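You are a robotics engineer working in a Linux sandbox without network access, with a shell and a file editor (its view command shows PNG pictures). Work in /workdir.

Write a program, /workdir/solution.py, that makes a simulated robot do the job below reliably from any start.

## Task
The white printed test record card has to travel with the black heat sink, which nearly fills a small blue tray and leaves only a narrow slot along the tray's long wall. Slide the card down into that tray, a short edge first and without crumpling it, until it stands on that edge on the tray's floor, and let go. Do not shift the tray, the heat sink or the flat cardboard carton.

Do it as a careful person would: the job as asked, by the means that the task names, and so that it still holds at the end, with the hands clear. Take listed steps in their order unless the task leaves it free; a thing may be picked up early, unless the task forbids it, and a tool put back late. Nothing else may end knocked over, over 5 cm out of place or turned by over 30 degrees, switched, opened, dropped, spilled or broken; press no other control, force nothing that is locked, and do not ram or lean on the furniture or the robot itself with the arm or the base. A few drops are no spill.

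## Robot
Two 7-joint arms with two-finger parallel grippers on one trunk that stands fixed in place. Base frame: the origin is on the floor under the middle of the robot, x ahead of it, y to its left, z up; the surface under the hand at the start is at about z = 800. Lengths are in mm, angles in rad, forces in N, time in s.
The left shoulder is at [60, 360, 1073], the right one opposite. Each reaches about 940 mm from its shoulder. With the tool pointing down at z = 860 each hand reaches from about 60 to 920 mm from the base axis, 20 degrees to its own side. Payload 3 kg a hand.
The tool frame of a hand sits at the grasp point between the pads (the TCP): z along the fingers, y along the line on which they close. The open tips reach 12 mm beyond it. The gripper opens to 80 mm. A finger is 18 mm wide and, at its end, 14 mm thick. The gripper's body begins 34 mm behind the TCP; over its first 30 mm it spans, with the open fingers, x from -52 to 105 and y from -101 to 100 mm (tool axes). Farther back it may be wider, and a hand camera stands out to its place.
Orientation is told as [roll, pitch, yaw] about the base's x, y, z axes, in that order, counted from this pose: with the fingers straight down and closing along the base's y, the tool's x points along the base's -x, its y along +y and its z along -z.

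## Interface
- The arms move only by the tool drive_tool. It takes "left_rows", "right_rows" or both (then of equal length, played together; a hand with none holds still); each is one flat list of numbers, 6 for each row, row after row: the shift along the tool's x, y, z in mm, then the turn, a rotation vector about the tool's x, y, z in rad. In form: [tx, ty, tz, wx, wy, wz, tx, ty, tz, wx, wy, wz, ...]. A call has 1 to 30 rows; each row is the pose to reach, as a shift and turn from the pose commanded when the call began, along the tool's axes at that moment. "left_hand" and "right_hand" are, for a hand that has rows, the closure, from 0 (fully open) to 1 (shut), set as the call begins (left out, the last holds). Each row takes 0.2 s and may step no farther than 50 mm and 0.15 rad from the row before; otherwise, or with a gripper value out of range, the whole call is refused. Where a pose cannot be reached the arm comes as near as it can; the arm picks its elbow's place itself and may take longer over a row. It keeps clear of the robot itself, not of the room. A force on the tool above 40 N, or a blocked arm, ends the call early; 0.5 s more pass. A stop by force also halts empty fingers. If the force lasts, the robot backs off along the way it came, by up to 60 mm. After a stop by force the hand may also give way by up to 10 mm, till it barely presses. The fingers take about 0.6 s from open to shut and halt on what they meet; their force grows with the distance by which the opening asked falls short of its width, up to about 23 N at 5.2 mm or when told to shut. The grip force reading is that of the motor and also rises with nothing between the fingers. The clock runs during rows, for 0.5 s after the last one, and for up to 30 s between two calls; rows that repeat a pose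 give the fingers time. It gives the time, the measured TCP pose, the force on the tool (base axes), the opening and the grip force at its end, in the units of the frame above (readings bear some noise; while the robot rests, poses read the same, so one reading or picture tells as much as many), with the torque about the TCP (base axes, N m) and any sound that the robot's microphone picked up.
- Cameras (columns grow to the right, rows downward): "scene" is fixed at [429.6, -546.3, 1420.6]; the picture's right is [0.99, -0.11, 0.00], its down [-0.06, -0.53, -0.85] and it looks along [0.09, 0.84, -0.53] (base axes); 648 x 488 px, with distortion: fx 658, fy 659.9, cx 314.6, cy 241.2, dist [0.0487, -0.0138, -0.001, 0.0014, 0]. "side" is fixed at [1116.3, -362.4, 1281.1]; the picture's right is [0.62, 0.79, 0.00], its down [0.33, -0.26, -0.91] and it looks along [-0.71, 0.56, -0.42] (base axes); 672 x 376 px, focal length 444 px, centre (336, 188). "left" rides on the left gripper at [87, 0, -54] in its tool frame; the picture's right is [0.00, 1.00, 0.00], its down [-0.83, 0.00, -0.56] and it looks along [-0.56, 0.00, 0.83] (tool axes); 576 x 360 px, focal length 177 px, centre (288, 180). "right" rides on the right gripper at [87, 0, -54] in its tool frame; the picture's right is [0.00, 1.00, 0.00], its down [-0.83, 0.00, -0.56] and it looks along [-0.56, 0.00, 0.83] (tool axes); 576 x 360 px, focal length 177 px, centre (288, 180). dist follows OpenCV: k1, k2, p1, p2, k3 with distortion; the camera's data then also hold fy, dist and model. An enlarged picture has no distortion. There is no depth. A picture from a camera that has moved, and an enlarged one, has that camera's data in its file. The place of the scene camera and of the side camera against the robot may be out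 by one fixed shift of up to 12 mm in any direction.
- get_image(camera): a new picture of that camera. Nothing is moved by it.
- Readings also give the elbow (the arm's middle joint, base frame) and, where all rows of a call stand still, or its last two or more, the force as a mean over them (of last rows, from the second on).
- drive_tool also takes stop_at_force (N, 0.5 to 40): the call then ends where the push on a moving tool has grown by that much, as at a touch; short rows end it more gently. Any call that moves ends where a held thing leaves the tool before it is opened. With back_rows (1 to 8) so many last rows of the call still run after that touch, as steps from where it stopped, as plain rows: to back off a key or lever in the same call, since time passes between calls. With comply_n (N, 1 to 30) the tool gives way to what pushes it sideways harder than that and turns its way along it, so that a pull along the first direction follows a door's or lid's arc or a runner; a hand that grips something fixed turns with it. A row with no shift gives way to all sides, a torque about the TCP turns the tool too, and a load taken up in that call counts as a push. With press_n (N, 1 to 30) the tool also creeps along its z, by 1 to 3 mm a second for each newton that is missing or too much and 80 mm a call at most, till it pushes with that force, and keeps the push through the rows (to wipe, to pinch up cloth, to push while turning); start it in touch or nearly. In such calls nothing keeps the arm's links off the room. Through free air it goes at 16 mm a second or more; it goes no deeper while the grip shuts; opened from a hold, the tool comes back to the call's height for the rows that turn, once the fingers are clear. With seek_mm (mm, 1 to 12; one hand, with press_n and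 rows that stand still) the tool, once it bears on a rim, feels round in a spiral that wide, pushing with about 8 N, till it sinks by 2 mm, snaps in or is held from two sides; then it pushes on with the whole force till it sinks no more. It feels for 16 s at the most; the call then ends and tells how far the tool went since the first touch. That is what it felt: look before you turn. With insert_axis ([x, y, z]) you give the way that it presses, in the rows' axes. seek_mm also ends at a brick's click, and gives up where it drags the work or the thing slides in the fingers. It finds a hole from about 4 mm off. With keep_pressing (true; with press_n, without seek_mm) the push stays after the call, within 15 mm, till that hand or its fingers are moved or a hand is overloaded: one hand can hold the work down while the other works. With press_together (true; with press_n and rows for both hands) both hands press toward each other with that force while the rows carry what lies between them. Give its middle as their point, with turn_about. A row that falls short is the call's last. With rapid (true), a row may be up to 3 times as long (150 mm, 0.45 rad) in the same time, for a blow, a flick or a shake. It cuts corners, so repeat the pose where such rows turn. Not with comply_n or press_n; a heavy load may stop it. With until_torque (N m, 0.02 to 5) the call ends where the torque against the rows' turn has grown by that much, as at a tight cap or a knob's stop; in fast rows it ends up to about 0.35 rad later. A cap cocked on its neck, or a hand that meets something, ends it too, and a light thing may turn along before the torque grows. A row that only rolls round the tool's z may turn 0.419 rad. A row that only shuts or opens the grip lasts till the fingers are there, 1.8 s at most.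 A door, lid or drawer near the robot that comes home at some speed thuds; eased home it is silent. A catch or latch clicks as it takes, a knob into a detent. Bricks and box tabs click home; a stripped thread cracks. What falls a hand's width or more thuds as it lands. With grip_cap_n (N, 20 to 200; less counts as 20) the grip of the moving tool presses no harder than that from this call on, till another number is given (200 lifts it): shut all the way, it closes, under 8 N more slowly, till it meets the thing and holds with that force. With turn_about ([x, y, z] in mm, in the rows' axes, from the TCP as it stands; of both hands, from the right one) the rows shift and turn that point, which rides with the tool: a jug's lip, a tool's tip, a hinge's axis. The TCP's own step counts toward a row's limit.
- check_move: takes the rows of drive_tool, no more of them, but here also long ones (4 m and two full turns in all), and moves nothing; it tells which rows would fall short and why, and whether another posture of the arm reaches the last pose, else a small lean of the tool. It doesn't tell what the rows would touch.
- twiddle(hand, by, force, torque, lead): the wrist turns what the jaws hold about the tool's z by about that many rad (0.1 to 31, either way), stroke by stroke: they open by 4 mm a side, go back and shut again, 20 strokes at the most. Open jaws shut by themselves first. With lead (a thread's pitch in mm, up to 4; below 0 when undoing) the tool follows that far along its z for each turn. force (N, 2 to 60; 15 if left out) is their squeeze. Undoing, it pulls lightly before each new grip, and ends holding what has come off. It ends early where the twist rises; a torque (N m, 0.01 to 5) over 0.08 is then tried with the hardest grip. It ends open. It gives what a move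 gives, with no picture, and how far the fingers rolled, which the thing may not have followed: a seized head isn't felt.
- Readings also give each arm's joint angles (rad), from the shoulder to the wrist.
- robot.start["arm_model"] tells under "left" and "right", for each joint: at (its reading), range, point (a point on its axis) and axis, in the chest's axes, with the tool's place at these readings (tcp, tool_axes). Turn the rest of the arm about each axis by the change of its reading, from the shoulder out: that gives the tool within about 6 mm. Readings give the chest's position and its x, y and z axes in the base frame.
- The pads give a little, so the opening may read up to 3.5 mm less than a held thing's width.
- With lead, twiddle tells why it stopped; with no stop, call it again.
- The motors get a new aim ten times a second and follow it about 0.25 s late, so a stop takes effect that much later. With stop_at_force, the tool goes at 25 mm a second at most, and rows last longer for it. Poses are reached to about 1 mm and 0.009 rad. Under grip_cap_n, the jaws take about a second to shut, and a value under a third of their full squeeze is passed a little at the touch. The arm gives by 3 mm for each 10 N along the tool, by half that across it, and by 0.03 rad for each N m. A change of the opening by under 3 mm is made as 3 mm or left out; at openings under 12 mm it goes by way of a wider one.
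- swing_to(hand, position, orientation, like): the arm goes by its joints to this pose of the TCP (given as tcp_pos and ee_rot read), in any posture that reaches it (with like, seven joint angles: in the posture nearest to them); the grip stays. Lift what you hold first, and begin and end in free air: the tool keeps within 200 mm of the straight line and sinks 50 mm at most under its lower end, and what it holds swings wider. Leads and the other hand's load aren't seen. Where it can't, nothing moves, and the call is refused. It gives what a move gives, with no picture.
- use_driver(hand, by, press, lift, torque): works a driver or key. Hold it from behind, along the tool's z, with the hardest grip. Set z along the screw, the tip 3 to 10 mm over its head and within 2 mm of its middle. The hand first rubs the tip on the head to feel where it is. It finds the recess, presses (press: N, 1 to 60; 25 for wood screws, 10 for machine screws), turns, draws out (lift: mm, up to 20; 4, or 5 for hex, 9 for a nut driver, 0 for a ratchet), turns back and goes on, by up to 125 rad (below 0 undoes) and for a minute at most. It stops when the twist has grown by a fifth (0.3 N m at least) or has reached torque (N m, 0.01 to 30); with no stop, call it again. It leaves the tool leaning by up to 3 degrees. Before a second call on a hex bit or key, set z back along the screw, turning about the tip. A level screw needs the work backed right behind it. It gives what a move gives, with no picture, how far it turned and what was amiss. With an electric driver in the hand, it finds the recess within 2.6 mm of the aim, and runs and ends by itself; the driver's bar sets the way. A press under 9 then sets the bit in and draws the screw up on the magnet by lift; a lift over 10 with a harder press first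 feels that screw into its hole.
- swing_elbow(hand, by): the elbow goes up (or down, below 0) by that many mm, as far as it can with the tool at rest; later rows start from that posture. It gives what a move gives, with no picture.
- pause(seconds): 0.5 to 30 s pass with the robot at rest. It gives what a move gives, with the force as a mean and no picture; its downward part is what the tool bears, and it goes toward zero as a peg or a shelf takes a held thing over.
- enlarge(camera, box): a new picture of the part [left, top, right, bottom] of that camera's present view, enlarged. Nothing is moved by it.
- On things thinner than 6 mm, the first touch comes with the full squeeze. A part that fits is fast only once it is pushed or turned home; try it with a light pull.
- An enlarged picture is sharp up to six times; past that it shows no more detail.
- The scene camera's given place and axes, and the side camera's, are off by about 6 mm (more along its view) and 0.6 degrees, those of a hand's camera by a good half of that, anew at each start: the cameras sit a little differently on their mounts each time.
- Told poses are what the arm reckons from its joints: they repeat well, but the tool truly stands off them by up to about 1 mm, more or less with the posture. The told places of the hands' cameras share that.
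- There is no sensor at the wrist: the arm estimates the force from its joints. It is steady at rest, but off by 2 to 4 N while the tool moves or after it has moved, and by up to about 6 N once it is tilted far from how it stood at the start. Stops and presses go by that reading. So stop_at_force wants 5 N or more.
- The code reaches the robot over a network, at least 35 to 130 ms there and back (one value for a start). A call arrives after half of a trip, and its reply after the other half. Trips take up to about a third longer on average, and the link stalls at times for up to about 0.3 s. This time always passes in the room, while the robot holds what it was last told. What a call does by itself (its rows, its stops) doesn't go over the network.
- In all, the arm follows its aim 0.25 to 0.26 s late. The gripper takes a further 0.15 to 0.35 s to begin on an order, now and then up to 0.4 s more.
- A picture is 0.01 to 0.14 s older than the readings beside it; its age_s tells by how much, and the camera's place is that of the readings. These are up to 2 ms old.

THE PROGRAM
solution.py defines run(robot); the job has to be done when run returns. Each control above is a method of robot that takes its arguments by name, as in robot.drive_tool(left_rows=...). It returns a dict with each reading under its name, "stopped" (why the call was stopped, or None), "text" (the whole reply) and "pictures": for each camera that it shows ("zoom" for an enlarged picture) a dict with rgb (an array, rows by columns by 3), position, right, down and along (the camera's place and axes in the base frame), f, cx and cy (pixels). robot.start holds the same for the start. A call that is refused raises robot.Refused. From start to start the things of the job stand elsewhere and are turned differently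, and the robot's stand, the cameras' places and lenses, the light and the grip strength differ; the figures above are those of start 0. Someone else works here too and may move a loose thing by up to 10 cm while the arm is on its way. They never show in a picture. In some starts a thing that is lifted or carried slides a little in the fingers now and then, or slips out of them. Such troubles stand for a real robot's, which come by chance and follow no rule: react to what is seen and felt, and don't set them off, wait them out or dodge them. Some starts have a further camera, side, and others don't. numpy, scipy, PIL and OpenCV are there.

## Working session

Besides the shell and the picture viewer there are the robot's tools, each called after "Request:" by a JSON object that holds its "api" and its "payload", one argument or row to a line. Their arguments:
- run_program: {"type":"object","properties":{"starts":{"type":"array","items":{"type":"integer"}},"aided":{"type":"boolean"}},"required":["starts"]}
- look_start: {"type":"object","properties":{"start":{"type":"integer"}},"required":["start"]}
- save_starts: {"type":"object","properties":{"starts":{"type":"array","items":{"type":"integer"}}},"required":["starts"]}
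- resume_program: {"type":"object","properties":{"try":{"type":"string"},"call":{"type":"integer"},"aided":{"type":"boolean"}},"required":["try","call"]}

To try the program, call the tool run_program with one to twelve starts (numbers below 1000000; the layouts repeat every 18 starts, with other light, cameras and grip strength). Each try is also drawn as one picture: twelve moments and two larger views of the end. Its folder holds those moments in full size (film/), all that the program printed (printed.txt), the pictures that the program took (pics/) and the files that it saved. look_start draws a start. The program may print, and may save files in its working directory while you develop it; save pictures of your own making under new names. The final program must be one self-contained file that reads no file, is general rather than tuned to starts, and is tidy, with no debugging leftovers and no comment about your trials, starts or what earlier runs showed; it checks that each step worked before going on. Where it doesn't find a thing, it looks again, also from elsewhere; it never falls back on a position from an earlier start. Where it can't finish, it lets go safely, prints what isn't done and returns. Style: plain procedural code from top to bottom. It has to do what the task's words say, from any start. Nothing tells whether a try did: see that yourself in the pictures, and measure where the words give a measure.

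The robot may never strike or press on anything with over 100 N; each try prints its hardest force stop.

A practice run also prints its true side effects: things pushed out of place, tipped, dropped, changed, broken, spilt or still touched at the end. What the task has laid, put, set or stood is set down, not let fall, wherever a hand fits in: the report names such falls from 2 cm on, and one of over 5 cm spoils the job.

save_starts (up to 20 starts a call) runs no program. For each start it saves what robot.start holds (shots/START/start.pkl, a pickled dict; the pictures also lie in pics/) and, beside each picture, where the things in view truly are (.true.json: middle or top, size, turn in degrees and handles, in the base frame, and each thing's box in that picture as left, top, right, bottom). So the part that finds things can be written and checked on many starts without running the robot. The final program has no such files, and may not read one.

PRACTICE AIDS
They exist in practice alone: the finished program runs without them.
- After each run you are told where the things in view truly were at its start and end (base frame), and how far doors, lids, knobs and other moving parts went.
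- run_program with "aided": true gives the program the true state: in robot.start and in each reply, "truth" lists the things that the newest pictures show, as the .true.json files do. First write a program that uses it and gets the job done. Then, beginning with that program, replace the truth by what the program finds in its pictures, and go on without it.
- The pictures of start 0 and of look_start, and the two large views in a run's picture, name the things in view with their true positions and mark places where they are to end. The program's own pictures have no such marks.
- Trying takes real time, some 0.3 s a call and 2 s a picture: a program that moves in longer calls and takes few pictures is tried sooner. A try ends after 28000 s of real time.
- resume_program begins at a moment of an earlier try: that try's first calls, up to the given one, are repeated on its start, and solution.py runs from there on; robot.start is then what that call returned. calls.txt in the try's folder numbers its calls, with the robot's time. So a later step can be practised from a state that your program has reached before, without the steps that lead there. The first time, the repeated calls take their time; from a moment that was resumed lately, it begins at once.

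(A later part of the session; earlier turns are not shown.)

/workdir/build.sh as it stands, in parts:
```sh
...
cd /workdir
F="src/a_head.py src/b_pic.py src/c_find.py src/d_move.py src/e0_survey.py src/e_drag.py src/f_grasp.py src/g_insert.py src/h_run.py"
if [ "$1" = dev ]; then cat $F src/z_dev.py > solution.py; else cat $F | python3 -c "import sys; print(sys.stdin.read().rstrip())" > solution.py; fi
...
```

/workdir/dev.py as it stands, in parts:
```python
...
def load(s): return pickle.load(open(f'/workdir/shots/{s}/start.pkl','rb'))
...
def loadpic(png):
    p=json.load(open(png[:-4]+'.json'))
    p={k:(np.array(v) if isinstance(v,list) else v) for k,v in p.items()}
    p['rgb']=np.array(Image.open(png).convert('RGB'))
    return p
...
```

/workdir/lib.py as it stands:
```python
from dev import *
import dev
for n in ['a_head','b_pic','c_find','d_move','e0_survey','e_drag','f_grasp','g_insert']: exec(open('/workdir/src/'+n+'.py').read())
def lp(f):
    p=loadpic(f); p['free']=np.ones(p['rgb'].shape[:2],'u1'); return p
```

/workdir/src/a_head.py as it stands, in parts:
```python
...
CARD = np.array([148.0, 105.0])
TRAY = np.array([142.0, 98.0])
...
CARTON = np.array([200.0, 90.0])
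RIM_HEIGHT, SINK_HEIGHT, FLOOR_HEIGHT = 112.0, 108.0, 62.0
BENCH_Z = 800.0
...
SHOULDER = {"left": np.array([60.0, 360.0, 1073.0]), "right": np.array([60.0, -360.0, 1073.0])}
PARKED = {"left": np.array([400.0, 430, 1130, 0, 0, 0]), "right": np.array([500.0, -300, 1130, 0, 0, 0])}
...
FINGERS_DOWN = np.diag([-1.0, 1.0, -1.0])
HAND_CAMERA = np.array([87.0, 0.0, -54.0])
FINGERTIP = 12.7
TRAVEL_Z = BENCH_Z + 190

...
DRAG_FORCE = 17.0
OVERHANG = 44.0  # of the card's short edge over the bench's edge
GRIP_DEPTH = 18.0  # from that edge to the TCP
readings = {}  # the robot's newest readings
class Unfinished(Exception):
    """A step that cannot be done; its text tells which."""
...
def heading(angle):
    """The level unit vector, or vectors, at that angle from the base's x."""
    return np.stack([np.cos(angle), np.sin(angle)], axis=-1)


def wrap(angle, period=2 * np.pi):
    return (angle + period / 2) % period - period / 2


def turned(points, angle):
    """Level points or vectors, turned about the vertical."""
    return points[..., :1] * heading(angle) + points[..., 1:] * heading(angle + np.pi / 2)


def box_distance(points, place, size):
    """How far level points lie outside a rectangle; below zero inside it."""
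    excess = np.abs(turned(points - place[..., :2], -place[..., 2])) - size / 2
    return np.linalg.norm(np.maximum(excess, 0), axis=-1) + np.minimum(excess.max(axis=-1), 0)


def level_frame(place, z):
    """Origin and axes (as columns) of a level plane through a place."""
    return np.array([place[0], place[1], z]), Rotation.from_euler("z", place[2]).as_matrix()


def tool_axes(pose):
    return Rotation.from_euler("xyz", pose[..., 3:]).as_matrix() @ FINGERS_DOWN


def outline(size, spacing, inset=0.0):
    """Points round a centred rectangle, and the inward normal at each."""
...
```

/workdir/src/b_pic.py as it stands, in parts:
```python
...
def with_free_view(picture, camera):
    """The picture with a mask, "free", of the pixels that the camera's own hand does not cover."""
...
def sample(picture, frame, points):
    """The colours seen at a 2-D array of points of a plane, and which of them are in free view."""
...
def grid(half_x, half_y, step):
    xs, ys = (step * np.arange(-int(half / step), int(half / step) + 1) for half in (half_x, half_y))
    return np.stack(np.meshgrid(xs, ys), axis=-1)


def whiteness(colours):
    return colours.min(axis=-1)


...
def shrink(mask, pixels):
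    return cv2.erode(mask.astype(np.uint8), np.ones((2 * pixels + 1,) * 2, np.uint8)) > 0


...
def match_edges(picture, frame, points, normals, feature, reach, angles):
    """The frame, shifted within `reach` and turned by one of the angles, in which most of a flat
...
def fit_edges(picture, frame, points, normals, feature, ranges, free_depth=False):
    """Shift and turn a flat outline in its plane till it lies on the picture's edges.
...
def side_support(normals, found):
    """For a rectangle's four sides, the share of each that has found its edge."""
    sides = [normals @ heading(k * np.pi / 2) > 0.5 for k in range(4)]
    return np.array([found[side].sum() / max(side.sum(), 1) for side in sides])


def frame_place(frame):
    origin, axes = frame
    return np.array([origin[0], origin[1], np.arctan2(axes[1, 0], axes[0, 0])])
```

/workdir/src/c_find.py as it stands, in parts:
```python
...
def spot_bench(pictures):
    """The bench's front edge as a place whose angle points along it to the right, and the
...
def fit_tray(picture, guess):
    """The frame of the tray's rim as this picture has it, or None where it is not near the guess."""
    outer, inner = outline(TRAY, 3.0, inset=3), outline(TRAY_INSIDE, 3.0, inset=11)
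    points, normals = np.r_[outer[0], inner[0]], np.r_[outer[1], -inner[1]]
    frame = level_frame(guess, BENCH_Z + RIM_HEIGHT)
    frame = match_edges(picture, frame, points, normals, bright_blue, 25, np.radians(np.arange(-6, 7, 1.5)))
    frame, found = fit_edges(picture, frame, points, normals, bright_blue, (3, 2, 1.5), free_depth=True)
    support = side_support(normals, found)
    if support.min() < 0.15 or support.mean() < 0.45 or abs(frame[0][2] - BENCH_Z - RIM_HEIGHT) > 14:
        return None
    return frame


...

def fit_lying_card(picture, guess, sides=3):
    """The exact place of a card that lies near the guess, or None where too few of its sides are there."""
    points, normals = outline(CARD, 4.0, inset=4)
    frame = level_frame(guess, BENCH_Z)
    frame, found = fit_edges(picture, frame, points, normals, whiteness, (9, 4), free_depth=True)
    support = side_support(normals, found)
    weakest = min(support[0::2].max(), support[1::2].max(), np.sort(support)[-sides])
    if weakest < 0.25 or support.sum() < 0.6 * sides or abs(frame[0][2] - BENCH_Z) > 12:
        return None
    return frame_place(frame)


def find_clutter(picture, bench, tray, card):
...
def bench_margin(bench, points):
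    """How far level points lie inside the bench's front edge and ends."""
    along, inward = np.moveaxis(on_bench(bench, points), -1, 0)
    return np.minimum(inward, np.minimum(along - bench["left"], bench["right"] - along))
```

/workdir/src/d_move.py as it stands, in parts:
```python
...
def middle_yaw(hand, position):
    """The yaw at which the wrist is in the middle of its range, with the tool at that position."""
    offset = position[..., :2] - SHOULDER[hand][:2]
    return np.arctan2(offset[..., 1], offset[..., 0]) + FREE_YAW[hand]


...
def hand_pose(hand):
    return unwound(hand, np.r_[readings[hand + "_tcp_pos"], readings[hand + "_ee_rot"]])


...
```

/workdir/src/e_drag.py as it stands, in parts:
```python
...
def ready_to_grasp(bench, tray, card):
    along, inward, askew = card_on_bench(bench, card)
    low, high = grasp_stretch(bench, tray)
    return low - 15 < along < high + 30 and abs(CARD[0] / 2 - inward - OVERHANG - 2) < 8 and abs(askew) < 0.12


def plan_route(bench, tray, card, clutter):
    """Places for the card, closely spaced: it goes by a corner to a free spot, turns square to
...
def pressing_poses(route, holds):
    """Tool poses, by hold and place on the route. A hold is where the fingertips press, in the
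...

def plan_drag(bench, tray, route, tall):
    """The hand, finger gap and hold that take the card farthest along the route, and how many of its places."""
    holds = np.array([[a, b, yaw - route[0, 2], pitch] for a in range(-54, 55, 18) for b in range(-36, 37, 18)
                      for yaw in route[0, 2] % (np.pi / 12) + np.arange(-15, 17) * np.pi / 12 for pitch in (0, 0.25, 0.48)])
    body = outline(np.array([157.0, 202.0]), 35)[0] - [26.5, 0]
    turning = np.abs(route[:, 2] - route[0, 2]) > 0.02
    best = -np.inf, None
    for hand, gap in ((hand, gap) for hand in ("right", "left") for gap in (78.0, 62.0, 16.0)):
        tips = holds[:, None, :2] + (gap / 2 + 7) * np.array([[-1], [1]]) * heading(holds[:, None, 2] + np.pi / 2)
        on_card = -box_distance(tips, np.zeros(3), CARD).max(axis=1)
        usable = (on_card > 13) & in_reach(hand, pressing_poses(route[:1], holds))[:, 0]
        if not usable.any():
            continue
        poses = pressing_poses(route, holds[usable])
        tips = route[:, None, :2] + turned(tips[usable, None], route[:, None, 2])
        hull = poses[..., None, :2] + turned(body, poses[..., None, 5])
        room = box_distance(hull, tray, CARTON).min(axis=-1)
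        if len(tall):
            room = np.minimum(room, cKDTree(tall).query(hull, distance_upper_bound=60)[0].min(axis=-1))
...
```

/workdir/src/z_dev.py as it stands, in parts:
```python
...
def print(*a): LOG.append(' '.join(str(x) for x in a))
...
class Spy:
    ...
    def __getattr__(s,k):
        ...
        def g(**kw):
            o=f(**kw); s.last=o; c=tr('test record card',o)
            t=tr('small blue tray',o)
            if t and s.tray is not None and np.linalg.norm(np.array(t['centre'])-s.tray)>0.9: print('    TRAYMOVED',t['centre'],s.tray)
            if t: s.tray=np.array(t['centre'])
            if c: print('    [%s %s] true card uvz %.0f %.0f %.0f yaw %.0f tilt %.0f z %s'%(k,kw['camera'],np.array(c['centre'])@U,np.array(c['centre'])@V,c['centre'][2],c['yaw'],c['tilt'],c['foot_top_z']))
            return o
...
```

```bash
cd /workdir && for s in 1 2 3 4 5 6 8 10 11 12; do echo == $s; grep -A100 "z 800.0\|gap 0.0" runs/009_start$s/log.txt | grep -E "true card|upright|tray |stopped" | cut -c1-110 | tail -16 | sed 's/\[enlarge left\]//' | paste -sd' ' | sed 's/true card uvz/\n T/g; s/  */ /g'; done
```

```text
== 1
 
 T 346 534 1009 yaw 170 tilt 90 z [934.0, 1083.0] tray 343.6 573.5 915.2 yaw -45.76 upright 340.5 538.4 1009.9 rot 1.2 lean -0.2 support 0.90 
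 T 349 537 1002 yaw -60 tilt 90 z [927.0, 1076.0] tray 344.1 573.1 914.8 yaw -45.58 upright 343.4 541.5 1003.1 rot 0.1 lean -0.1 support 0.89 
 T 349 537 963 yaw -28 tilt 90 z [888.0, 1037.0] upright 344.0 541.7 964.5 rot -0.1 lean 0.3 support 0.82 
 T 349 544 944 yaw 24 tilt 92 z [869.0, 1019.0] upright 343.7 549.4 946.3 rot -0.1 lean 2.4 support 0.79 
 T 349 544 938 yaw 24 tilt 92 z [863.0, 1013.0] upright 344.1 549.1 940.0 rot -0.1 lean 2.4 support 0.81 
 T 348 544 936 yaw 45 tilt 94 z [862.0, 1010.0] tray 342.4 573.6 916.2 yaw -45.97 upright 341.6 551.5 937.4 rot -1.2 lean 1.2 support 0.91
== 2
 
 T 363 500 1013 yaw -82 tilt 90 z [939.0, 1087.0] tray 356.2 532.9 922.6 yaw -45.40 upright 364.9 497.7 1021.5 rot -0.2 lean -0.3 support 0.92 
 T 354 504 1002 yaw -74 tilt 90 z [927.0, 1076.0] tray 357.0 532.3 922.0 yaw -45.32 upright 355.7 501.6 1010.2 rot -0.2 lean -0.2 support 0.93 
 T 355 502 962 yaw 48 tilt 90 z [888.0, 1036.0] upright 357.3 500.2 971.4 rot 0.1 lean 0.2 support 0.84 
 T 354 511 943 yaw 42 tilt 92 z [869.0, 1017.0] upright 355.9 509.1 952.3 rot 0.2 lean 2.2 support 0.86 
 T 355 511 939 yaw 32 tilt 93 z [865.0, 1014.0] upright 356.5 508.8 948.3 rot -0.3 lean 2.7 support 0.86 
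 T 354 511 936 yaw 44 tilt 93 z [862.0, 1010.0] tray 356.4 532.8 922.5 yaw -45.29 upright 354.6 510.9 944.3 rot -0.5 lean 1.2 support 0.87
== 3
 
 T 227 400 1009 yaw 132 tilt 90 z [935.0, 1083.0] tray 228.2 436.2 914.1 yaw -45.12 upright 226.4 401.4 1009.7 rot 0.5 lean 0.1 support 0.91 
 T 229 403 1001 yaw -59 tilt 90 z [927.0, 1076.0] tray 228.2 436.0 914.0 yaw -45.10 upright 228.3 404.4 1002.1 rot -0.0 lean 0.0 support 0.89 
 T 228 402 962 yaw -59 tilt 90 z [887.0, 1036.0] upright 228.5 404.0 962.8 rot 0.0 lean 0.0 support 0.82 
 T 228 411 944 yaw 36 tilt 92 z [870.0, 1019.0] upright 228.1 412.8 945.5 rot 0.1 lean 2.3 support 0.81 
 T 228 409 938 yaw 33 tilt 93 z [864.0, 1013.0] upright 227.7 411.5 939.6 rot -0.1 lean 2.8 support 0.81 
 T 227 412 936 yaw 45 tilt 95 z [862.0, 1009.0] tray 227.6 436.2 914.4 yaw -45.21 upright 227.9 414.0 934.8 rot -0.2 lean 1.2 support 0.67 upright 226.0 415.2 936.4 rot -0.4 lean 3.8 support 1.00
== 4
 
 T 346 522 1010 yaw -148 tilt 90 z [936.0, 1084.0] tray 348.4 556.0 910.2 yaw -44.85 upright 345.2 524.2 1008.2 rot 0.1 lean -0.3 support 0.90 
 T 349 522 1001 yaw 7 tilt 90 z [926.0, 1075.0] tray 348.6 556.0 909.9 yaw -44.77 upright 348.2 524.2 998.4 rot 0.0 lean 0.2 support 0.90 
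 T 351 522 961 yaw -143 tilt 90 z [887.0, 1035.0] upright 348.5 524.2 958.6 rot 0.2 lean -0.2 support 0.82 
 T 351 530 944 yaw 38 tilt 92 z [870.0, 1018.0] upright 349.0 532.5 941.8 rot -0.1 lean 2.4 support 0.81 
 T 349 530 937 yaw 38 tilt 92 z [863.0, 1011.0] upright 347.9 532.7 935.1 rot -0.1 lean 2.5 support 0.85 
 T 349 533 936 yaw 45 tilt 95 z [862.0, 1009.0] tray 348.3 556.1 910.3 yaw -44.82 upright 350.5 534.0 931.3 rot -0.4 lean 1.2 support 0.71
== 5
 
 T 261 448 1012 yaw -46 tilt 90 z [938.0, 1087.0] tray 251.8 479.2 910.5 yaw -45.14 upright 258.3 444.2 1010.6 rot -0.8 lean 0.1 support 0.91 
 T 254 452 1001 yaw -60 tilt 90 z [926.0, 1075.0] tray 252.3 479.1 910.1 yaw -44.94 upright 251.4 447.8 998.9 rot -0.4 lean -0.0 support 0.90 
 T 255 451 961 yaw 97 tilt 90 z [886.0, 1035.0] upright 251.8 447.4 959.5 rot 0.2 lean 0.3 support 0.83 
 T 255 459 942 yaw 51 tilt 92 z [868.0, 1017.0] upright 253.0 455.8 941.8 rot 0.1 lean 2.4 support 0.84 
 T 255 460 936 yaw 51 tilt 92 z [862.0, 1010.0] upright 252.3 455.5 935.3 rot 0.1 lean 2.4 support 0.80 
 T 255 462 936 yaw 45 tilt 95 z [862.0, 1009.0] tray 251.5 479.4 910.7 yaw -44.95 upright 253.7 457.5 932.9 rot -3.2 lean 1.2 support 0.71
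== 6
 
 T 396 474 1014 yaw 75 tilt 89 z [940.0, 1088.0] tray 397.8 506.5 911.9 yaw -45.00 upright 395.5 474.7 1013.4 rot -0.5 lean -0.4 support 0.91 
 T 398 473 1000 yaw -170 tilt 90 z [926.0, 1075.0] tray 398.1 506.2 911.7 yaw -45.02 upright 397.1 473.9 999.8 rot -0.2 lean 0.3 support 0.92 
 T 399 474 962 yaw 18 tilt 90 z [888.0, 1036.0] upright 397.4 474.7 961.3 rot -0.1 lean -0.1 support 0.87 
 T 400 482 943 yaw -135 tilt 92 z [869.0, 1017.0] upright 398.9 481.8 942.6 rot -0.1 lean 2.6 support 0.93 
 T 399 482 937 yaw -134 tilt 92 z [863.0, 1011.0] upright 397.7 482.2 936.9 rot 0.0 lean 2.6 support 0.87 
 T 398 484 936 yaw -135 tilt 95 z [862.0, 1010.0] tray 398.2 506.3 911.6 yaw -44.71 upright 398.5 484.1 933.5 rot -3.1 lean 1.3 support 0.75
== 8
 
 T 347 391 1015 yaw -9 tilt 90 z [941.0, 1089.0] tray 351.3 421.3 911.7 yaw -45.14 upright 349.0 389.7 1014.1 rot 0.4 lean 0.0 support 0.93 
 T 350 391 1001 yaw 95 tilt 90 z [926.0, 1075.0] tray 351.5 421.3 911.5 yaw -44.77 upright 351.5 389.9 999.6 rot 0.0 lean -0.1 support 0.92 
 T 350 391 962 yaw 98 tilt 90 z [888.0, 1036.0] upright 351.5 389.5 961.5 rot 0.1 lean -0.1 support 0.94 
 T 351 399 942 yaw -146 tilt 92 z [868.0, 1017.0] upright 352.1 397.5 941.8 rot -0.2 lean 2.4 support 0.87 
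 T 350 398 938 yaw -140 tilt 93 z [864.0, 1012.0] upright 351.6 397.1 937.6 rot -0.1 lean 3.1 support 0.82 
 T 349 402 936 yaw -135 tilt 95 z [862.0, 1009.0] tray 350.6 421.3 912.3 yaw -45.30 upright 350.8 400.5 934.9 rot -0.3 lean 3.8 support 0.81
== 10
 
 T 208 499 1015 yaw -11 tilt 90 z [940.0, 1089.0] tray 207.8 533.2 912.6 yaw -45.13 upright 208.4 498.5 1014.5 rot 0.6 lean -0.3 support 0.92 
 T 207 501 1001 yaw -142 tilt 90 z [926.0, 1075.0] tray 208.4 532.8 912.2 yaw -45.08 upright 207.8 500.7 1000.2 rot 0.0 lean 0.3 support 0.93 
 T 208 502 962 yaw 54 tilt 90 z [888.0, 1036.0] upright 208.8 501.1 961.9 rot 0.1 lean -0.1 support 0.89 
 T 207 510 943 yaw -141 tilt 92 z [869.0, 1017.0] upright 207.3 508.4 943.0 rot -0.2 lean 2.5 support 0.93 
 T 209 510 938 yaw -141 tilt 92 z [863.0, 1012.0] upright 208.7 509.4 937.5 rot -0.4 lean 2.5 support 0.87 
 T 207 511 936 yaw -135 tilt 93 z [862.0, 1010.0] tray 206.6 533.9 913.3 yaw -45.11 upright 207.1 511.5 935.5 rot -0.7 lean 1.2 support 0.95
== 11
 
 T 262 453 1012 yaw -138 tilt 90 z [938.0, 1086.0] tray 260.2 485.4 912.3 yaw -44.58 upright 262.3 456.4 1012.7 rot -0.3 lean -0.4 support 0.93 
 T 260 451 1000 yaw 126 tilt 90 z [925.0, 1074.0] tray 259.2 486.0 912.7 yaw -44.66 upright 260.4 453.6 1000.2 rot 0.2 lean 0.2 support 0.90 
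 T 260 451 961 yaw 172 tilt 90 z [887.0, 1036.0] upright 259.4 454.4 962.3 rot 0.2 lean -0.2 support 0.86 
 T 260 459 943 yaw 46 tilt 93 z [869.0, 1017.0] upright 258.7 461.7 943.8 rot -0.3 lean 2.7 support 0.87 
 T 260 460 937 yaw 58 tilt 93 z [863.0, 1012.0] upright 259.2 461.9 938.2 rot 0.4 lean 2.7 support 0.88 
 T 260 462 936 yaw 45 tilt 95 z [862.0, 1009.0] tray 260.5 485.5 911.9 yaw -44.34 upright 261.7 463.3 933.9 rot -3.6 lean 1.3 support 0.67 upright 260.6 464.6 935.6 rot -1.2 lean 3.8 support 1.00
== 12
 
 T 238 503 1014 yaw 142 tilt 90 z [939.0, 1088.0] tray 236.4 539.5 913.6 yaw -45.21 upright 234.8 509.1 1014.2 rot -0.2 lean 0.1 support 0.92 
 T 238 502 1001 yaw 147 tilt 90 z [926.0, 1075.0] tray 236.6 539.7 913.4 yaw -45.09 upright 235.7 507.6 1001.3 rot -0.2 lean 0.1 support 0.92 
 T 239 502 962 yaw 49 tilt 90 z [888.0, 1036.0] upright 236.9 507.8 962.3 rot 0.1 lean -0.1 support 0.83 
 T 239 511 945 yaw -140 tilt 92 z [870.0, 1019.0] upright 236.9 516.4 945.5 rot -0.1 lean 2.4 support 0.88 
 T 239 511 938 yaw -128 tilt 93 z [864.0, 1012.0] upright 236.7 515.5 938.7 rot 0.5 lean 2.6 support 0.87 
 T 240 513 936 yaw -135 tilt 95 z [862.0, 1009.0] tray 235.4 540.2 914.3 yaw -45.19 upright 237.0 518.1 935.0 rot -2.7 lean 1.2 support 0.68 upright 235.8 519.3 936.6 rot -0.4 lean 3.8 support 1.00
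```

```bash
cd /workdir && cat > mkset.py <<'EOF'
from lib import *
import glob,re,pickle,os,sys
U2=np.array([1,-1])/2**.5; V2=np.array([1,1])/2**.5
S=[]
for d in sorted(glob.glob('runs/0*_start*')):
    if int(d[5:8])<8: continue
    f=d+'/log.txt' if os.path.exists(d+'/log.txt') else d+'/printed.txt'
    L=open(f).read().split('\n')
    pics=[p for p in sorted(glob.glob(d+'/pics/*.png')) if '/000_' not in p and 'zoom' not in p]
    gap={'l':80,'r':80}; items=[]
    for i,l in enumerate(L):
        m=re.match(r'  drive \S+ ([lr]) .* gap ([\d.]+)',l)
        if m: gap[m[1]]=float(m[2])
        m=re.match(r'    \[get_image (\w+)\] true card uvz (\S+) (\S+) (\S+) yaw (\S+) tilt (\S+)',l)
        if m:
            nxt=[x for x in L[i+1:i+3] if 'TRAYMOVED' not in x]
            items.append((m[1],gap.get(m[1][0]),np.r_[float(m[2])*U2+float(m[3])*V2,np.radians(float(m[5]))],nxt[0].startswith('    lying'),float(m[4])))
    if len(items)!=len(pics): print('skip',d,len(items),len(pics)); continue
    for (cam,g,c,used,z),p in zip(items,pics):
        if not used or z>801: continue
        assert cam in p
        P=loadpic(p)
        y=P['right']; x=-0.83*P['down']-0.56*P['along']; x/=np.linalg.norm(x); A=np.stack([x,y,np.cross(x,y)],1)
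        readings[cam+'_ee_rot']=Rotation.from_matrix(A@FINGERS_DOWN).as_euler('xyz'); readings[cam+'_tcp_pos']=P['position']-A@HAND_CAMERA; readings[cam+'_finger_gap']=g
        z=readings[cam+'_tcp_pos'][2]
        kind='touch' if z<825 else 'hover' if z<860 else 'level' if z<900 else 'over'
        S.append((p,kind,with_free_view(P,cam),c))
pickle.dump(S,open('/tmp/set.pkl','wb')); print(len(S))
EOF
python3 mkset.py
cat > t4.py <<'EOF'
from lib import *
import pickle,sys
S=pickle.load(open('/tmp/set.pkl','rb'))
def card_likeness(picture, frame, k):
    colours, free = sample(picture, frame, grid(*(CARD / 2 - 12), 4.0))
    paper = np.median(colours[free], axis=0) if free.any() else 0
    def f(c):
        d=c-paper; m=d.mean(axis=-1,keepdims=True)
        return -np.sqrt(m[...,0]**2+k*k*np.sum((d-m)**2,axis=-1))
    return f
def fit(p,g,mode):
    points, normals = outline(CARD, 4.0, inset=4)
    frame = level_frame(g, BENCH_Z)
    feat=whiteness if mode<0 else card_likeness(p,frame,mode)
    frame, found = fit_edges(p, frame, points, normals, feat, (9, 4), free_depth=True)
    vis=sample(p,frame,(points[:,None]+np.array([-3,0,3])[:,None]*normals[:,None]))[1].all(axis=1)
    return frame,side_support(normals,found),found.sum()/max(vis.sum(),1),vis.mean()
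rng=np.random.default_rng(0)
for mode in (-1,0,2,4):
    R={}
    for n,kind,p,c in S:
        f,s,sh,v=fit(p,c+[rng.normal()*3,rng.normal()*3,0],mode)
        pl=frame_place(f)
        a=rng.uniform(0,7)
        f2,s2,sh2,v2=fit(p,c+np.r_[heading(a)*rng.uniform(30,70),0],mode)
        R.setdefault(kind,[]).append((s.sum(),sh,v,np.linalg.norm(pl[:2]-c[:2]),abs(f[0][2]-800),np.sort(s)[1],sh2,s2.sum()))
    for k,r in R.items():
        r=np.array(r); print(mode,k,len(r),'sum',np.round(np.percentile(r[:,0],[0,10,50]),2),'share',np.round(np.percentile(r[:,1],[0,10,50]),2),'vis',np.round(r[:,2].min(),2),'err',np.round(np.percentile(r[:,3],[50,90,100]),1),'z',np.round(r[:,4].max(),1),'3rd',np.round(r[:,5].min(),2),'false share',np.round(np.percentile(r[:,6],[50,90,100]),2))
EOF
python3 t4.py
```

```text
172
-1 over 67 sum [2.68 3.61 4.  ] share [0.67 0.91 1.  ] vis 1.0 err [3.4 6.1 6.7] z 6.3 3rd 0.69 false share [0.16 0.48 2.72]
-1 hover 48 sum [1.66 1.89 2.99] share [0.73 0.89 0.97] vis 0.46 err [2.6 5.5 7.4] z 17.1 3rd 0.3 false share [0.24 0.51 0.65]
-1 touch 39 sum [0.   0.82 2.71] share [0.   0.5  0.95] vis 0.0 err [ 2.8 10.6 20.8] z 101.3 3rd 0.0 false share [0.25 0.58 0.71]
-1 level 18 sum [2.68 3.42 4.  ] share [0.7  0.87 1.  ] vis 1.0 err [ 3.2  6.8 10.3] z 7.4 3rd 0.68 false share [0.29 0.52 0.7 ]
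0 over 67 sum [2.71 3.59 4.  ] share [0.67 0.9  1.  ] vis 1.0 err [3.4 6.2 6.7] z 6.6 3rd 0.69 false share [0.15 0.42 0.53]
0 hover 48 sum [0.   1.59 2.94] share [0.   0.78 0.93] vis 0.0 err [ 2.6  6.  20. ] z 132.7 3rd 0.0 false share [ 0.16  0.54 34.  ]
0 touch 39 sum [0.   0.87 2.56] share [0.   0.55 0.87] vis 0.0 err [ 2.7  8.6 20.8] z 101.4 3rd 0.0 false share [0.11 0.36 0.7 ]
0 level 18 sum [2.68 3.46 4.  ] share [0.7  0.88 1.  ] vis 1.0 err [ 3.3  6.9 10.1] z 7.6 3rd 0.68 false share [ 0.44  0.58 22.  ]
2 over 67 sum [2.49 3.56 4.  ] share [0.58 0.9  1.  ] vis 1.0 err [ 3.3  6.3 11.2] z 6.7 3rd 0.69 false share [ 0.1   0.42 39.  ]
2 hover 48 sum [1.26 1.77 3.  ] share [0.47 0.87 0.94] vis 0.46 err [2.5 4.7 6.8] z 11.3 3rd 0.16 false share [ 0.23  0.56 16.5 ]
2 touch 39 sum [0.   0.8  2.55] share [0.   0.43 0.88] vis 0.0 err [ 2.7 11.4 20.9] z 101.4 3rd 0.0 false share [ 0.14  0.45 15.  ]
2 level 18 sum [2.65 2.71 4.  ] share [0.69 0.71 1.  ] vis 1.0 err [ 3.3  9.9 10. ] z 7.3 3rd 0.65 false share [ 0.23  5.77 37.  ]
4 over 67 sum [2.96 3.71 4.  ] share [0.75 0.92 1.  ] vis 1.0 err [3.3 6.2 6.7] z 6.8 3rd 0.69 false share [0.1  0.43 0.57]
4 hover 48 sum [1.18 1.88 3.04] share [0.51 0.86 0.97] vis 0.0 err [ 2.6  5.  19.5] z 128.4 3rd 0.0 false share [0.12 0.49 0.59]
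4 touch 39 sum [0.   0.   2.59] share [0.   0.   0.91] vis 0.0 err [ 2.8 19.4 20.8] z 101.4 3rd 0.0 false share [ 0.23  0.53 22.  ]
4 level 18 sum [2.59 2.69 4.  ] share [0.67 0.7  1.  ] vis 1.0 err [ 3.3  9.7 10. ] z 7.1 3rd 0.59 false share [ 0.3   0.56 37.  ]
```

```bash
cd /workdir && cat > t5.py <<'EOF'
from lib import *
import pickle,sys
S=pickle.load(open('/tmp/set.pkl','rb'))
def card_likeness(picture, frame, k):
    colours, free = sample(picture, frame, grid(*(CARD / 2 - 12), 4.0))
    paper = np.median(colours[free], axis=0) if free.any() else 0
    def f(c):
        d=c-paper; m=d.mean(axis=-1,keepdims=True)
        return -np.sqrt(m[...,0]**2+k*k*np.sum((d-m)**2,axis=-1))
    return f
def fit(p,g,mode,match):
    points, normals = outline(CARD, 4.0, inset=4)
    frame = level_frame(g, BENCH_Z)
    feat=whiteness if mode<0 else card_likeness(p,frame,mode)
    if match:
        frame = match_edges(p, frame, points, normals, feat, match, [0.0])
    frame, found = fit_edges(p, frame, points, normals, feat, (5, 3) if match else (9,4))
    vis=sample(p,frame,(points[:,None]+np.array([-3,0,3])[:,None]*normals[:,None]))[1].all(axis=1)
    return frame,side_support(normals,found),found.sum()/max(vis.sum(),1),vis.mean()
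for mode,match in ((-1,0),(-1,100),(3,100),(-1,50),(3,50)):
    R={}; rng=np.random.default_rng(0); bad=[]
    for n,kind,p,c in S:
        if kind=='over': continue
        g=c+[rng.normal()*3,rng.normal()*3,0]
        f,s,sh,v=fit(p,g,mode,match)
        pl=frame_place(f)
        a=rng.uniform(0,7); g2=c+np.r_[heading(a)*rng.uniform(30,70),0]
        f2,s2,sh2,v2=fit(p,g2,mode,match); near=np.linalg.norm(f2[0][:2]-g2[:2])<18
        R.setdefault(kind,[]).append((s.sum(),sh,v,np.linalg.norm(pl[:2]-c[:2]),near,s2.sum()*near))
        if np.linalg.norm(pl[:2]-c[:2])>10 or s.sum()<1: bad.append(n[5:])
    for k,r in R.items():
        r=np.array(r); print(mode,match,k,len(r),'sum',np.round(np.percentile(r[:,0],[0,10,50]),2),'share',np.round(np.percentile(r[:,1],[0,10,50]),2),'vis',np.round(r[:,2].min(),2),'err',np.round(np.percentile(r[:,3],[50,90,100]),1),'false near',r[:,4].sum(),np.round(np.percentile(r[:,5],[50,90,100]),2))
    print(bad)
EOF
python3 t5.py
```

```text
-1 0 hover 48 sum [1.29 1.39 2.81] share [0.56 0.63 0.9 ] vis 0.44 err [2.6 4.8 6. ] false near 48.0 [0.63 0.96 1.13]
-1 0 touch 39 sum [0.91 1.01 1.93] share [0.56 0.58 0.81] vis 0.29 err [2.6 5.1 7.4] false near 39.0 [0.51 1.19 1.94]
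-1 0 level 18 sum [1.97 2.   2.43] share [0.49 0.5  0.63] vis 1.0 err [2.7 5.  5.7] false near 16.0 [0.76 1.62 1.63]
['009_start7/pics/026_left.png', '009_start7/pics/042_left.png', '009_start7/pics/100_left.png', '009_start7/pics/117_left.png']
-1 100 hover 48 sum [1.04 1.34 2.3 ] share [0.35 0.46 0.78] vis 0.44 err [ 2.9 39.  51.6] false near 0.0 [0. 0. 0.]
-1 100 touch 39 sum [0.91 1.13 2.04] share [0.32 0.35 0.76] vis 0.43 err [ 3.1 65.8 87.5] false near 0.0 [0. 0. 0.]
-1 100 level 18 sum [1.27 1.96 3.02] share [0.33 0.49 0.79] vis 1.0 err [ 4.3 19.7 21.4] false near 0.0 [0. 0. 0.]
['008_start0/pics/044_right.png', '009_start3/pics/016_right.png', '009_start7/pics/026_left.png', '009_start7/pics/038_left.png', '009_start7/pics/042_left.png', '009_start7/pics/054_left.png', '009_start7/pics/084_left.png', '009_start7/pics/097_left.png', '009_start7/pics/100_left.png', '009_start7/pics/114_left.png', '009_start7/pics/117_left.png', '009_start7/pics/128_left.png', '009_start7/pics/131_left.png', '009_start8/pics/016_right.png', '009_start9/pics/042_right.png', '009_start9/pics/057_right.png', '009_start9/pics/072_right.png', '009_start9/pics/087_right.png']
3 100 hover 48 sum [0.98 1.4  2.15] share [0.43 0.57 0.83] vis 0.43 err [ 2.6  5.  25.3] false near 0.0 [0. 0. 0.]
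3 100 touch 39 sum [0.93 1.12 1.97] share [0.29 0.39 0.8 ] vis 0.43 err [ 2.8 70.7 78. ] false near 0.0 [0. 0. 0.]
3 100 level 18 sum [1.93 1.99 2.74] share [0.48 0.5  0.71] vis 1.0 err [ 4.3 10.  19.6] false near 0.0 [0. 0. 0.]
['009_start3/pics/016_right.png', '009_start7/pics/026_left.png', '009_start7/pics/042_left.png', '009_start7/pics/069_left.png', '009_start7/pics/100_left.png', '009_start7/pics/117_left.png', '009_start7/pics/131_left.png', '009_start8/pics/016_right.png', '009_start9/pics/072_right.png', '009_start9/pics/087_right.png']
-1 50 hover 48 sum [1.04 1.34 2.3 ] share [0.35 0.51 0.78] vis 0.44 err [ 2.8 16.1 50.9] false near 0.0 [0. 0. 0.]
-1 50 touch 39 sum [0.81 1.04 2.04] share [0.38 0.57 0.81] vis 0.33 err [ 2.7 25.3 45.7] false near 0.0 [0. 0. 0.]
-1 50 level 18 sum [1.27 1.96 3.02] share [0.33 0.49 0.79] vis 1.0 err [ 4.3 19.7 21.4] false near 0.0 [0. 0. 0.]
['008_start0/pics/044_right.png', '009_start7/pics/026_left.png', '009_start7/pics/038_left.png', '009_start7/pics/042_left.png', '009_start7/pics/054_left.png', '009_start7/pics/084_left.png', '009_start7/pics/097_left.png', '009_start7/pics/100_left.png', '009_start7/pics/117_left.png', '009_start7/pics/128_left.png', '009_start7/pics/131_left.png', '009_start9/pics/042_right.png', '009_start9/pics/057_right.png', '009_start9/pics/072_right.png', '009_start9/pics/087_right.png']
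3 50 hover 48 sum [0.98 1.4  2.15] share [0.43 0.57 0.83] vis 0.43 err [ 2.6  5.  25.3] false near 0.0 [0. 0. 0.]
3 50 touch 39 sum [0.56 0.97 1.97] share [0.23 0.42 0.8 ] vis 0.43 err [ 2.8 34.1 44.4] false near 0.0 [0. 0. 0.]
3 50 level 18 sum [1.93 1.99 2.74] share [0.48 0.5  0.71] vis 1.0 err [ 4.3 10.  19.6] false near 0.0 [0. 0. 0.]
['009_start3/pics/016_right.png', '009_start7/pics/026_left.png', '009_start7/pics/042_left.png', '009_start7/pics/069_left.png', '009_start7/pics/100_left.png', '009_start7/pics/117_left.png', '009_start7/pics/131_left.png', '009_start8/pics/016_right.png', '009_start9/pics/072_right.png', '009_start9/pics/087_right.png']
```

```bash
cd /workdir && cat > t6.py <<'EOF'
from lib import *
import pickle,sys
S=pickle.load(open('/tmp/set.pkl','rb'))
def fine(picture, card, reach, s1, s2):
    colours, free = sample(picture, level_frame(card, BENCH_Z), grid(*(CARD / 2 + 8 + reach), 2.0))
    light = np.log(whiteness(colours) + 20); w=free.astype(np.float32)
    blur=lambda s: cv2.GaussianBlur(light*w,(0,0),s)/(cv2.GaussianBlur(w,(0,0),s)+1e-6)
    return (np.tanh((blur(s1)-blur(s2))/0.04)*shrink(free,1)).astype(np.float32), w
def ncc(ref,p,card,g,s1,s2):
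    a,wa=fine(ref,card,0,s1,s2); b,wb=fine(p,g,16,s1,s2)
    c=lambda x,y: cv2.matchTemplate(x,y,cv2.TM_CCORR)
    return (c(b,a)/np.sqrt(c(b*b,wa)*c(wb,a*a)+1)).max()
for s1,s2 in ((0.8,2.5),(1.2,3),(1.5,5),(2,6)):
    R={}; rng=np.random.default_rng(0)
    for n,kind,p,c in S:
        if kind=='over': ref=p; card=fit_lying_card(p,c); rc=c; continue
        if np.linalg.norm(rc[:2]-c[:2])>5: continue
        t=ncc(ref,p,card,card,s1,s2)
        f=[ncc(ref,p,card,card+np.r_[heading(rng.uniform(0,7))*rng.uniform(35,70),0],s1,s2) for _ in range(4)]
        R.setdefault(kind,[]).append([t]+f)
    for k,r in R.items():
        r=np.array(r); print(s1,s2,k,len(r),'true',np.round(np.percentile(r[:,0],[0,10,50]),2),'false',np.round(np.percentile(r[:,1:],[50,90,97,100]),2))
EOF
python3 t6.py
```

```text
0.8 2.5 hover 42 true [0.38 0.43 0.75] false [0.16 0.35 0.44 0.56]
0.8 2.5 touch 39 true [0.39 0.51 0.67] false [0.17 0.39 0.47 0.56]
0.8 2.5 level 18 true [0.44 0.46 0.8 ] false [0.25 0.42 0.46 0.49]
1.2 3 hover 42 true [0.43 0.46 0.78] false [0.18 0.39 0.47 0.57]
1.2 3 touch 39 true [0.41 0.51 0.71] false [0.19 0.41 0.5  0.57]
1.2 3 level 18 true [0.45 0.48 0.84] false [0.27 0.44 0.47 0.5 ]
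1.5 5 hover 42 true [0.4  0.44 0.79] false [0.19 0.4  0.47 0.58]
1.5 5 touch 39 true [0.34 0.43 0.72] false [0.22 0.4  0.44 0.54]
1.5 5 level 18 true [0.48 0.49 0.87] false [0.25 0.43 0.44 0.46]
2 6 hover 42 true [0.34 0.41 0.77] false [0.22 0.41 0.48 0.61]
2 6 touch 39 true [0.26 0.33 0.7 ] false [0.23 0.37 0.41 0.56]
2 6 level 18 true [0.53 0.54 0.86] false [0.3  0.4  0.44 0.46]
```

```bash
cd /workdir && cat > ed.py <<'EOF'
def sub(f,a,b):
    f='src/'+f; s=open(f).read(); assert s.count(a)==1,(f,s.count(a),a); open(f,'w').write(s.replace(a,b))
def func(f,name,new):
    import re
    f='src/'+f; s=open(f).read(); i=s.index('def '+name+'('); m=re.search(r'\n\n\n',s[i:]); j=i+m.start() if m else len(s)
    open(f,'w').write(s[:i]+new.strip('\n')+s[j:])
EOF
python3 - <<'EOF'
from ed import *
func('c_find.py','fit_lying_card','''
def fit_lying_card(picture, guess, sides=3):
    """The exact place of a card that lies near the guess, or None where fewer of its sides are there."""
    points, normals = outline(CARD, 4.0, inset=4)
    frame = level_frame(guess, BENCH_Z)
    frame, found = fit_edges(picture, frame, points, normals, whiteness, (10, 4), free_depth=sides > 1)
    support = side_support(normals, found)
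    cornered = sides == 1 or min(support[0::2].max(), support[1::2].max(), np.sort(support)[-sides]) > 0.25
    if not cornered or support.sum() < 0.3 + 0.45 * sides or abs(frame[0][2] - BENCH_Z) > DEPTH_DOUBT:
        return None
    return frame_place(frame)
''')
sub('c_find.py','abs(frame[0][2] - BENCH_Z - RIM_HEIGHT) > 14','abs(frame[0][2] - BENCH_Z - RIM_HEIGHT) > DEPTH_DOUBT')
sub('a_head.py','FINGERTIP = 12.7\n','DEPTH_DOUBT = 24.0  # the most that a hand camera misjudges a height by\nFINGERTIP = 12.7\n')
sub('a_head.py','OVERHANG = 44.0 ','OVERHANG = 47.0 ')
func('d_move.py','in_reach','''
def wrist(hand, poses):
    """Where the middle of the wrist is at these poses."""
    fingers = tool_axes(poses.reshape(-1, 6))[:, :, 2].reshape(poses.shape[:-1] + (3,))
    flange = poses[..., :3] - 207 * fingers
    across = np.cross(fingers, np.cross(flange - SHOULDER[hand], fingers))
    return flange - 88 * across / np.linalg.norm(across, axis=-1, keepdims=True)


def stretch(hand, poses):
    return np.linalg.norm(wrist(hand, poses) - SHOULDER[hand], axis=-1)


def in_reach(hand, poses):
    """Whether the arm reaches these poses without stretching, folding or rolling to its ends."""
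    length = stretch(hand, poses)
    return (length > 280) & (length < 703) & (np.abs(poses[..., 5] - middle_yaw(hand, poses)) < 2.6)
''')
func('e_drag.py','plan_drag','''
def room_for_arm(hand, poses, tray, tall):
    """By how much the gripper's body, and the low wrist of a tilted hand, stay clear of what stands on the bench."""
    body = outline(np.array([157.0, 202.0]), 35)[0] - [26.5, 0]
    hull = poses[..., None, :2] + turned(body, poses[..., None, 5])
    room = box_distance(hull, tray, CARTON).min(axis=-1)
    if len(tall):
        room = np.minimum(room, cKDTree(tall).query(hull, distance_upper_bound=60)[0].min(axis=-1))
    joint = wrist(hand, poses)
    for share in (0.0, 0.1, 0.2):
        point = joint + share * (SHOULDER[hand] + [0, 0, 120] - joint)
        apart = np.hypot(np.maximum(box_distance(point[..., :2], tray, TRAY), 0), point[..., 2] - BENCH_Z - RIM_HEIGHT)
        room = np.where(poses[..., 4] > 0, np.minimum(room, apart - 120), room)
    return room


def plan_drag(bench, tray, route, tall, shunned):
    """The hand, finger gap and hold that take the card farthest along the route, and over how many of
    its places. Tool yaws near the shunned ones are a last resort."""
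    yaws = route[0, 2] % (np.pi / 12) + np.arange(-15, 17) * np.pi / 12
    holds = np.array([[a, b, yaw - route[0, 2], pitch] for a in range(-54, 55, 18) for b in range(-36, 37, 18)
                      for yaw in yaws for pitch in (0, 0.25, 0.48)])
    turn = np.abs(route[:, 2] - route[0, 2])
    best = -np.inf, None
    for hand, gap in ((hand, gap) for hand in ("right", "left") for gap in (78.0, 62.0, 16.0)):
        tips = holds[:, None, :2] + (gap / 2 + 7) * np.array([[-1], [1]]) * heading(holds[:, None, 2] + np.pi / 2)
        on_card = -box_distance(tips, np.zeros(3), CARD).max(axis=1)
        usable = (on_card > 13) & in_reach(hand, pressing_poses(route[:1], holds))[:, 0]
        if not usable.any():
            continue
        poses = pressing_poses(route, holds[usable])
        tips = route[:, None, :2] + turned(tips[usable, None], route[:, None, 2])
        room = room_for_arm(hand, poses, tray, tall)
        good = in_reach(hand, poses) & (room > 12) & (bench_margin(bench, tips).min(axis=-1) > 16)
        good &= ((turn < 0.02) | (gap > 50)) & ((poses[..., 4] == 0) | (stretch(hand, poses) > 530))
        count = np.cumprod(good, axis=1).sum(axis=1)
        merit = count + 7 * (gap > 70) * turn[count - 1] - (gap < 50) - 3 * (hand == "left") - 4 * holds[usable, 3]
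        merit += np.minimum(on_card[usable], 20) / 40 + np.minimum(room.min(axis=1), 40) / 40
        merit -= 0.2 * np.abs(poses[:, 0, 5] - hand_pose(hand)[5])
        for yaw in shunned:
            merit -= 30 * (np.abs(wrap(poses[:, 0, 5] - yaw)) < 0.7)
        merit[count < 2] = -np.inf
        if merit.max() > best[0]:
            best = merit.max(), (hand, gap, holds[usable][merit.argmax()], count[merit.argmax()])
    if best[1] is None:
        raise Unfinished("no hand can press on the card where it lies")
    return best[1]
''')
EOF
cat > t7.py <<'EOF'
from lib import *
import sys,json,glob
from multiprocessing import Pool
U2=np.array([1,-1])/2**.5; V2=np.array([1,1])/2**.5
for h in PARKED: readings[h+'_tcp_pos']=PARKED[h][:3]; readings[h+'_ee_rot']=PARKED[h][3:]
def layout(s):
    st=load(s); pics={c:(readings.update({k:v for k,v in st.items() if k!='pictures'}) or with_free_view(p,c)) for c,p in st['pictures'].items()}
    bench=spot_bench([pics['left'],pics['right']])
    T={}
    for f in glob.glob(f'shots/{s}/pics/*.true.json'):
        j=json.load(open(f))
        for t in (j if isinstance(j,list) else j['things']): T[t['name']]=t
    tray=np.r_[T['small blue tray']['centre'][:2],-np.pi/4]; c=T['test record card']
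    return bench,tray,np.r_[c['centre'][:2],np.radians(c['yaw'])]
def job(s):
    bench,tray,card0=layout(s); out=[]
    v0=bench['edge'][:2]@V2; ul=(bench['edge'][:2]@U2)+bench['left']
    tall=np.array([u*U2+v*V2 for u in np.arange(ul,ul+430,10) for v in (v0+470,v0+500)])
    for d,a in [(0,0)]+[(100,a) for a in np.arange(12)*np.pi/6]:
        card=card0+np.r_[d*heading(a-np.pi/4),0]; c0=card.copy()
        rim=card[:2]+turned(outline(CARD,20)[0],card[2])
        if box_distance(rim,tray,CARTON).min()<3 or bench_margin(bench,card[:2])<25: continue
        seq=[]
        try:
            for k in range(10):
                if ready_to_grasp(bench,tray,card): break
                r=plan_route(bench,tray,card,tall); h,g,hold,n=plan_drag(bench,tray,r,tall,[]); card=r[n-1]; seq.append('%s%d/%.2f:%d'%(h[0],g,hold[3],n))
            else: seq.append('FAIL many')
        except Unfinished: seq.append('FAIL')
        out.append((s,int(c0[:2]@U2),int(c0[:2]@V2),seq))
    return s,int(tray[:2]@U2),int(tray[:2]@V2),out
with Pool(4) as P:
    for s,u,v,out in P.imap(job,range(18)):
        print(s,'tray',u,v,len(out),out[0][1:],flush=True)
        for o in out:
            if 'FAIL' in o[3][-1:] or len(o[3])>3: print('    ',o[1:])
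EOF
nproc; sed -n 1,25p dev.py; timeout 570 python3 t7.py
```

```text
2
import json,pickle,glob,numpy as np,cv2
from PIL import Image
def load(s): return pickle.load(open(f'/workdir/shots/{s}/start.pkl','rb'))
def truth(s):
    T={}
    for f in glob.glob(f'/workdir/shots/{s}/pics/*.true.json'):
        for t in json.load(open(f))['things']: T[t['name']]=t
    return T
def loadpic(png):
    p=json.load(open(png[:-4]+'.json'))
    p={k:(np.array(v) if isinstance(v,list) else v) for k,v in p.items()}
    p['rgb']=np.array(Image.open(png).convert('RGB'))
    return p
def project(p,P):
    d=np.asarray(P,float)-p['position']
    z=d@p['along']; x=d@p['right']/z; y=d@p['down']/z
    if 'dist' in p:
        k1,k2,p1,p2,k3=p['dist']; r2=x*x+y*y; g=1+r2*(k1+r2*(k2+r2*k3))
        x,y=x*g+2*p1*x*y+p2*(r2+2*x*x), y*g+p1*(r2+2*y*y)+2*p2*x*y
    return np.stack([p['cx']+p['f']*x,p['cy']+p.get('fy',p['f'])*y],-1),z
U=np.array([1,-1,0])/2**.5; V=np.array([1,1,0])/2**.5
def ortho(p,z=800,u=(-150,900),v=(250,1100),s=2):
    uu,vv=np.meshgrid(np.arange(*u,s),np.arange(*v,s)[::-1])
    P=uu[...,None]*U+vv[...,None]*V+[0,0,z]
    px,d=project(p,P); px[d<=0]=-9
0 tray 200 482 13 (467, 497, ['r78/0.00:13', 'r62/0.00:2'])
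1 tray 350 566 7 (726, 425, ['r78/0.00:21', 'r62/0.00:2'])
2 tray 356 533 6 (603, 455, ['r78/0.00:20', 'r62/0.00:2'])
3 tray 229 433 13 (659, 487, ['r62/0.00:16'])
4 tray 350 553 13 (709, 508, ['r62/0.48:24'])
     (759, 595, ['FAIL'])
5 tray 253 482 10 (584, 465, ['r78/0.00:14', 'r62/0.00:2'])
6 tray 399 505 12 (699, 436, ['r62/0.00:12'])
7 tray 334 482 10 (569, 586, ['r62/0.25:17', 'r78/0.00:7', 'r62/0.00:2'])
     (619, 672, ['FAIL'])
     (569, 686, ['FAIL'])
8 tray 350 422 10 (721, 473, ['r78/0.25:14', 'r62/0.00:2'])
     (771, 560, ['FAIL'])
9 tray 320 482 10 (724, 476, ['r78/0.48:20', 'r62/0.00:4'])
10 tray 209 533 13 (492, 625, ['r78/0.48:29', 'r62/0.00:2'])
     (579, 675, ['FAIL'])
     (542, 712, ['FAIL'])
11 tray 260 482 6 (700, 438, ['r78/0.00:25', 'r62/0.00:2'])
12 tray 240 533 13 (540, 597, ['r78/0.48:19', 'r62/0.00:2'])
     (627, 647, ['FAIL'])
     (590, 684, ['FAIL'])
     (540, 697, ['FAIL'])
13 tray 350 533 9 (561, 526, ['r62/0.00:18', 'r62/0.00:2'])
     (561, 626, ['FAIL'])
14 tray 214 483 10 (301, 665, ['l78/0.00:43', 'r62/0.00:2'])
15 tray 166 483 12 (510, 479, ['r62/0.00:10'])
16 tray 399 570 13 (737, 555, ['r62/0.48:21', 'r78/0.25:8', 'r62/0.00:2'])
     (837, 555, ['FAIL'])
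     (824, 605, ['FAIL'])
     (787, 641, ['FAIL'])
     (737, 655, ['FAIL'])
     (687, 641, ['FAIL'])
     (650, 605, ['FAIL'])
17 tray 327 482 13 (726, 521, ['r78/0.48:20', 'r62/0.00:2'])
     (813, 571, ['FAIL'])
     (776, 608, ['FAIL'])
     (726, 621, ['FAIL'])
     (676, 608, ['FAIL'])
```

```bash
cd /workdir && cat > t8.py <<'EOF'
from lib import *
import re,glob,os
U2=np.array([1,-1])/2**.5; V2=np.array([1,1])/2**.5
M=load(7)['arm_model']
def fk(hand,q):
    m=M[hand]; J=m['joints'] if 'joints' in m else m
    Rm=np.eye(3); t=np.zeros(3); out=[]
    for j,a in zip(J,q):
        p=Rm@np.array(j['point'])+t; ax=Rm@np.array(j['axis']); out.append((p+[0,0,1073],ax))
        D=Rotation.from_rotvec(ax*(a-j['at'])).as_matrix(); Rm=D@Rm; t=D@(t-p)+p
    return out,Rm@np.array(m['tcp'])+t+[0,0,1073]
if __name__=='__main__':
  print(M['left'])
  for d in sorted(glob.glob('runs/00[89]_start*')):
    f=d+'/log.txt' if os.path.exists(d+'/log.txt') else d+'/printed.txt'
    L=open(f).read().split('\n'); last=None
    for i,l in enumerate(L):
        m=re.match(r'  drive \S+ ([lr]) t=(\S+) uvz (\S+) (\S+) (\S+) \[(.*?)\] .* q \[(.*?)\]',l)
        if not m: continue
        hand={'l':'left','r':'right'}[m[1]]; rot=np.array(m[6].split(),float); q=np.array(m[7].split(','),float)
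        if rot[1]<0.2 or float(m[5])>818: continue
        pose=np.r_[float(m[3])*U2+float(m[4])*V2,float(m[5]),rot]
        if last is not None and np.linalg.norm(last-pose)<5: continue
        last=pose
        J,tcp=fk(hand,q); w=wrist(hand,pose); fing=tool_axes(pose)[:,2]
        fore=J[4][1]; 
        arm=w-SHOULDER[hand]; n=np.linalg.norm(arm); arm/=n
        drop=np.arccos(np.clip((n*n+392.8**2-326.6**2)/(2*n*392.8),-1,1))
        up=np.array([0,0,1])-arm*arm[2]; up/=np.linalg.norm(up)
        f2=arm*np.cos(drop)-up*np.sin(drop)
        side=np.cross(fing,f2); side/=np.linalg.norm(side)
        uv=lambda p: np.round([p[:2]@U2,p[:2]@V2,p[2]],2 if abs(p).max()<2 else 0)
        print(d[5:],m[1],m[2],'tcp err %.0f'%np.linalg.norm(tcp-pose[:3]),'wrist',uv(J[5][0]),uv(w),'ax6',uv(J[5][1]),uv(side),'fore',uv(fore),uv(f2),'LEANT' if 'leant' in L[i+1] else '')
EOF
python3 t8.py
```

```text
{'at': [0.07697, -0.11065, 0.05236, 2.02406, 0.00576, 1.22819, 0.12741], 'range': [[-2.86234, 2.86234], [-1.72788, 1.72788], [-2.86234, 2.86234], [0.10472, 3.03687], [-2.86234, 2.86234], [-0.57596, 3.12414], [-3.64774, 2.07694]], 'point': [[60.0, 360.0, 0.0], [60.0, 360.0, 0.0], [25.2, 362.7, 314.1], [106.5, 352.1, 323.2], [492.7, 302.3, 271.9], [492.7, 302.3, 271.9], [580.0, 291.1, 164.9]], 'axis': [[0.0, 0.0, -1.0], [0.0769, 0.997, 0.0], [0.1102, -0.0085, -0.9939], [0.1287, 0.9917, 0.0058], [-0.9343, 0.1193, 0.336], [0.1268, 0.9919, 0.0004], [-0.0001, -0.0003, 1.0]], 'slides': [False, False, False, False, False, False, False], 'tcp': [580.0, 291.2, 64.9], 'tool_axes': [[-1.0, -0.0004, -0.0001], [-0.0004, 1.0, 0.0003], [0.0001, 0.0003, -1.0]]}Traceback (most recent call last):
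  File "/workdir/t8.py", line 25, in <module>
    J,tcp=fk(hand,q); w=wrist(hand,pose); fing=tool_axes(pose)[:,2]
          ~~^^^^^^^^
  File "/workdir/t8.py", line 9, in fk
    p=Rm@np.array(j['point'])+t; ax=Rm@np.array(j['axis']); out.append((p+[0,0,1073],ax))
                  ~^^^^^^^^^
TypeError: string indices must be integers, not 'str'
```

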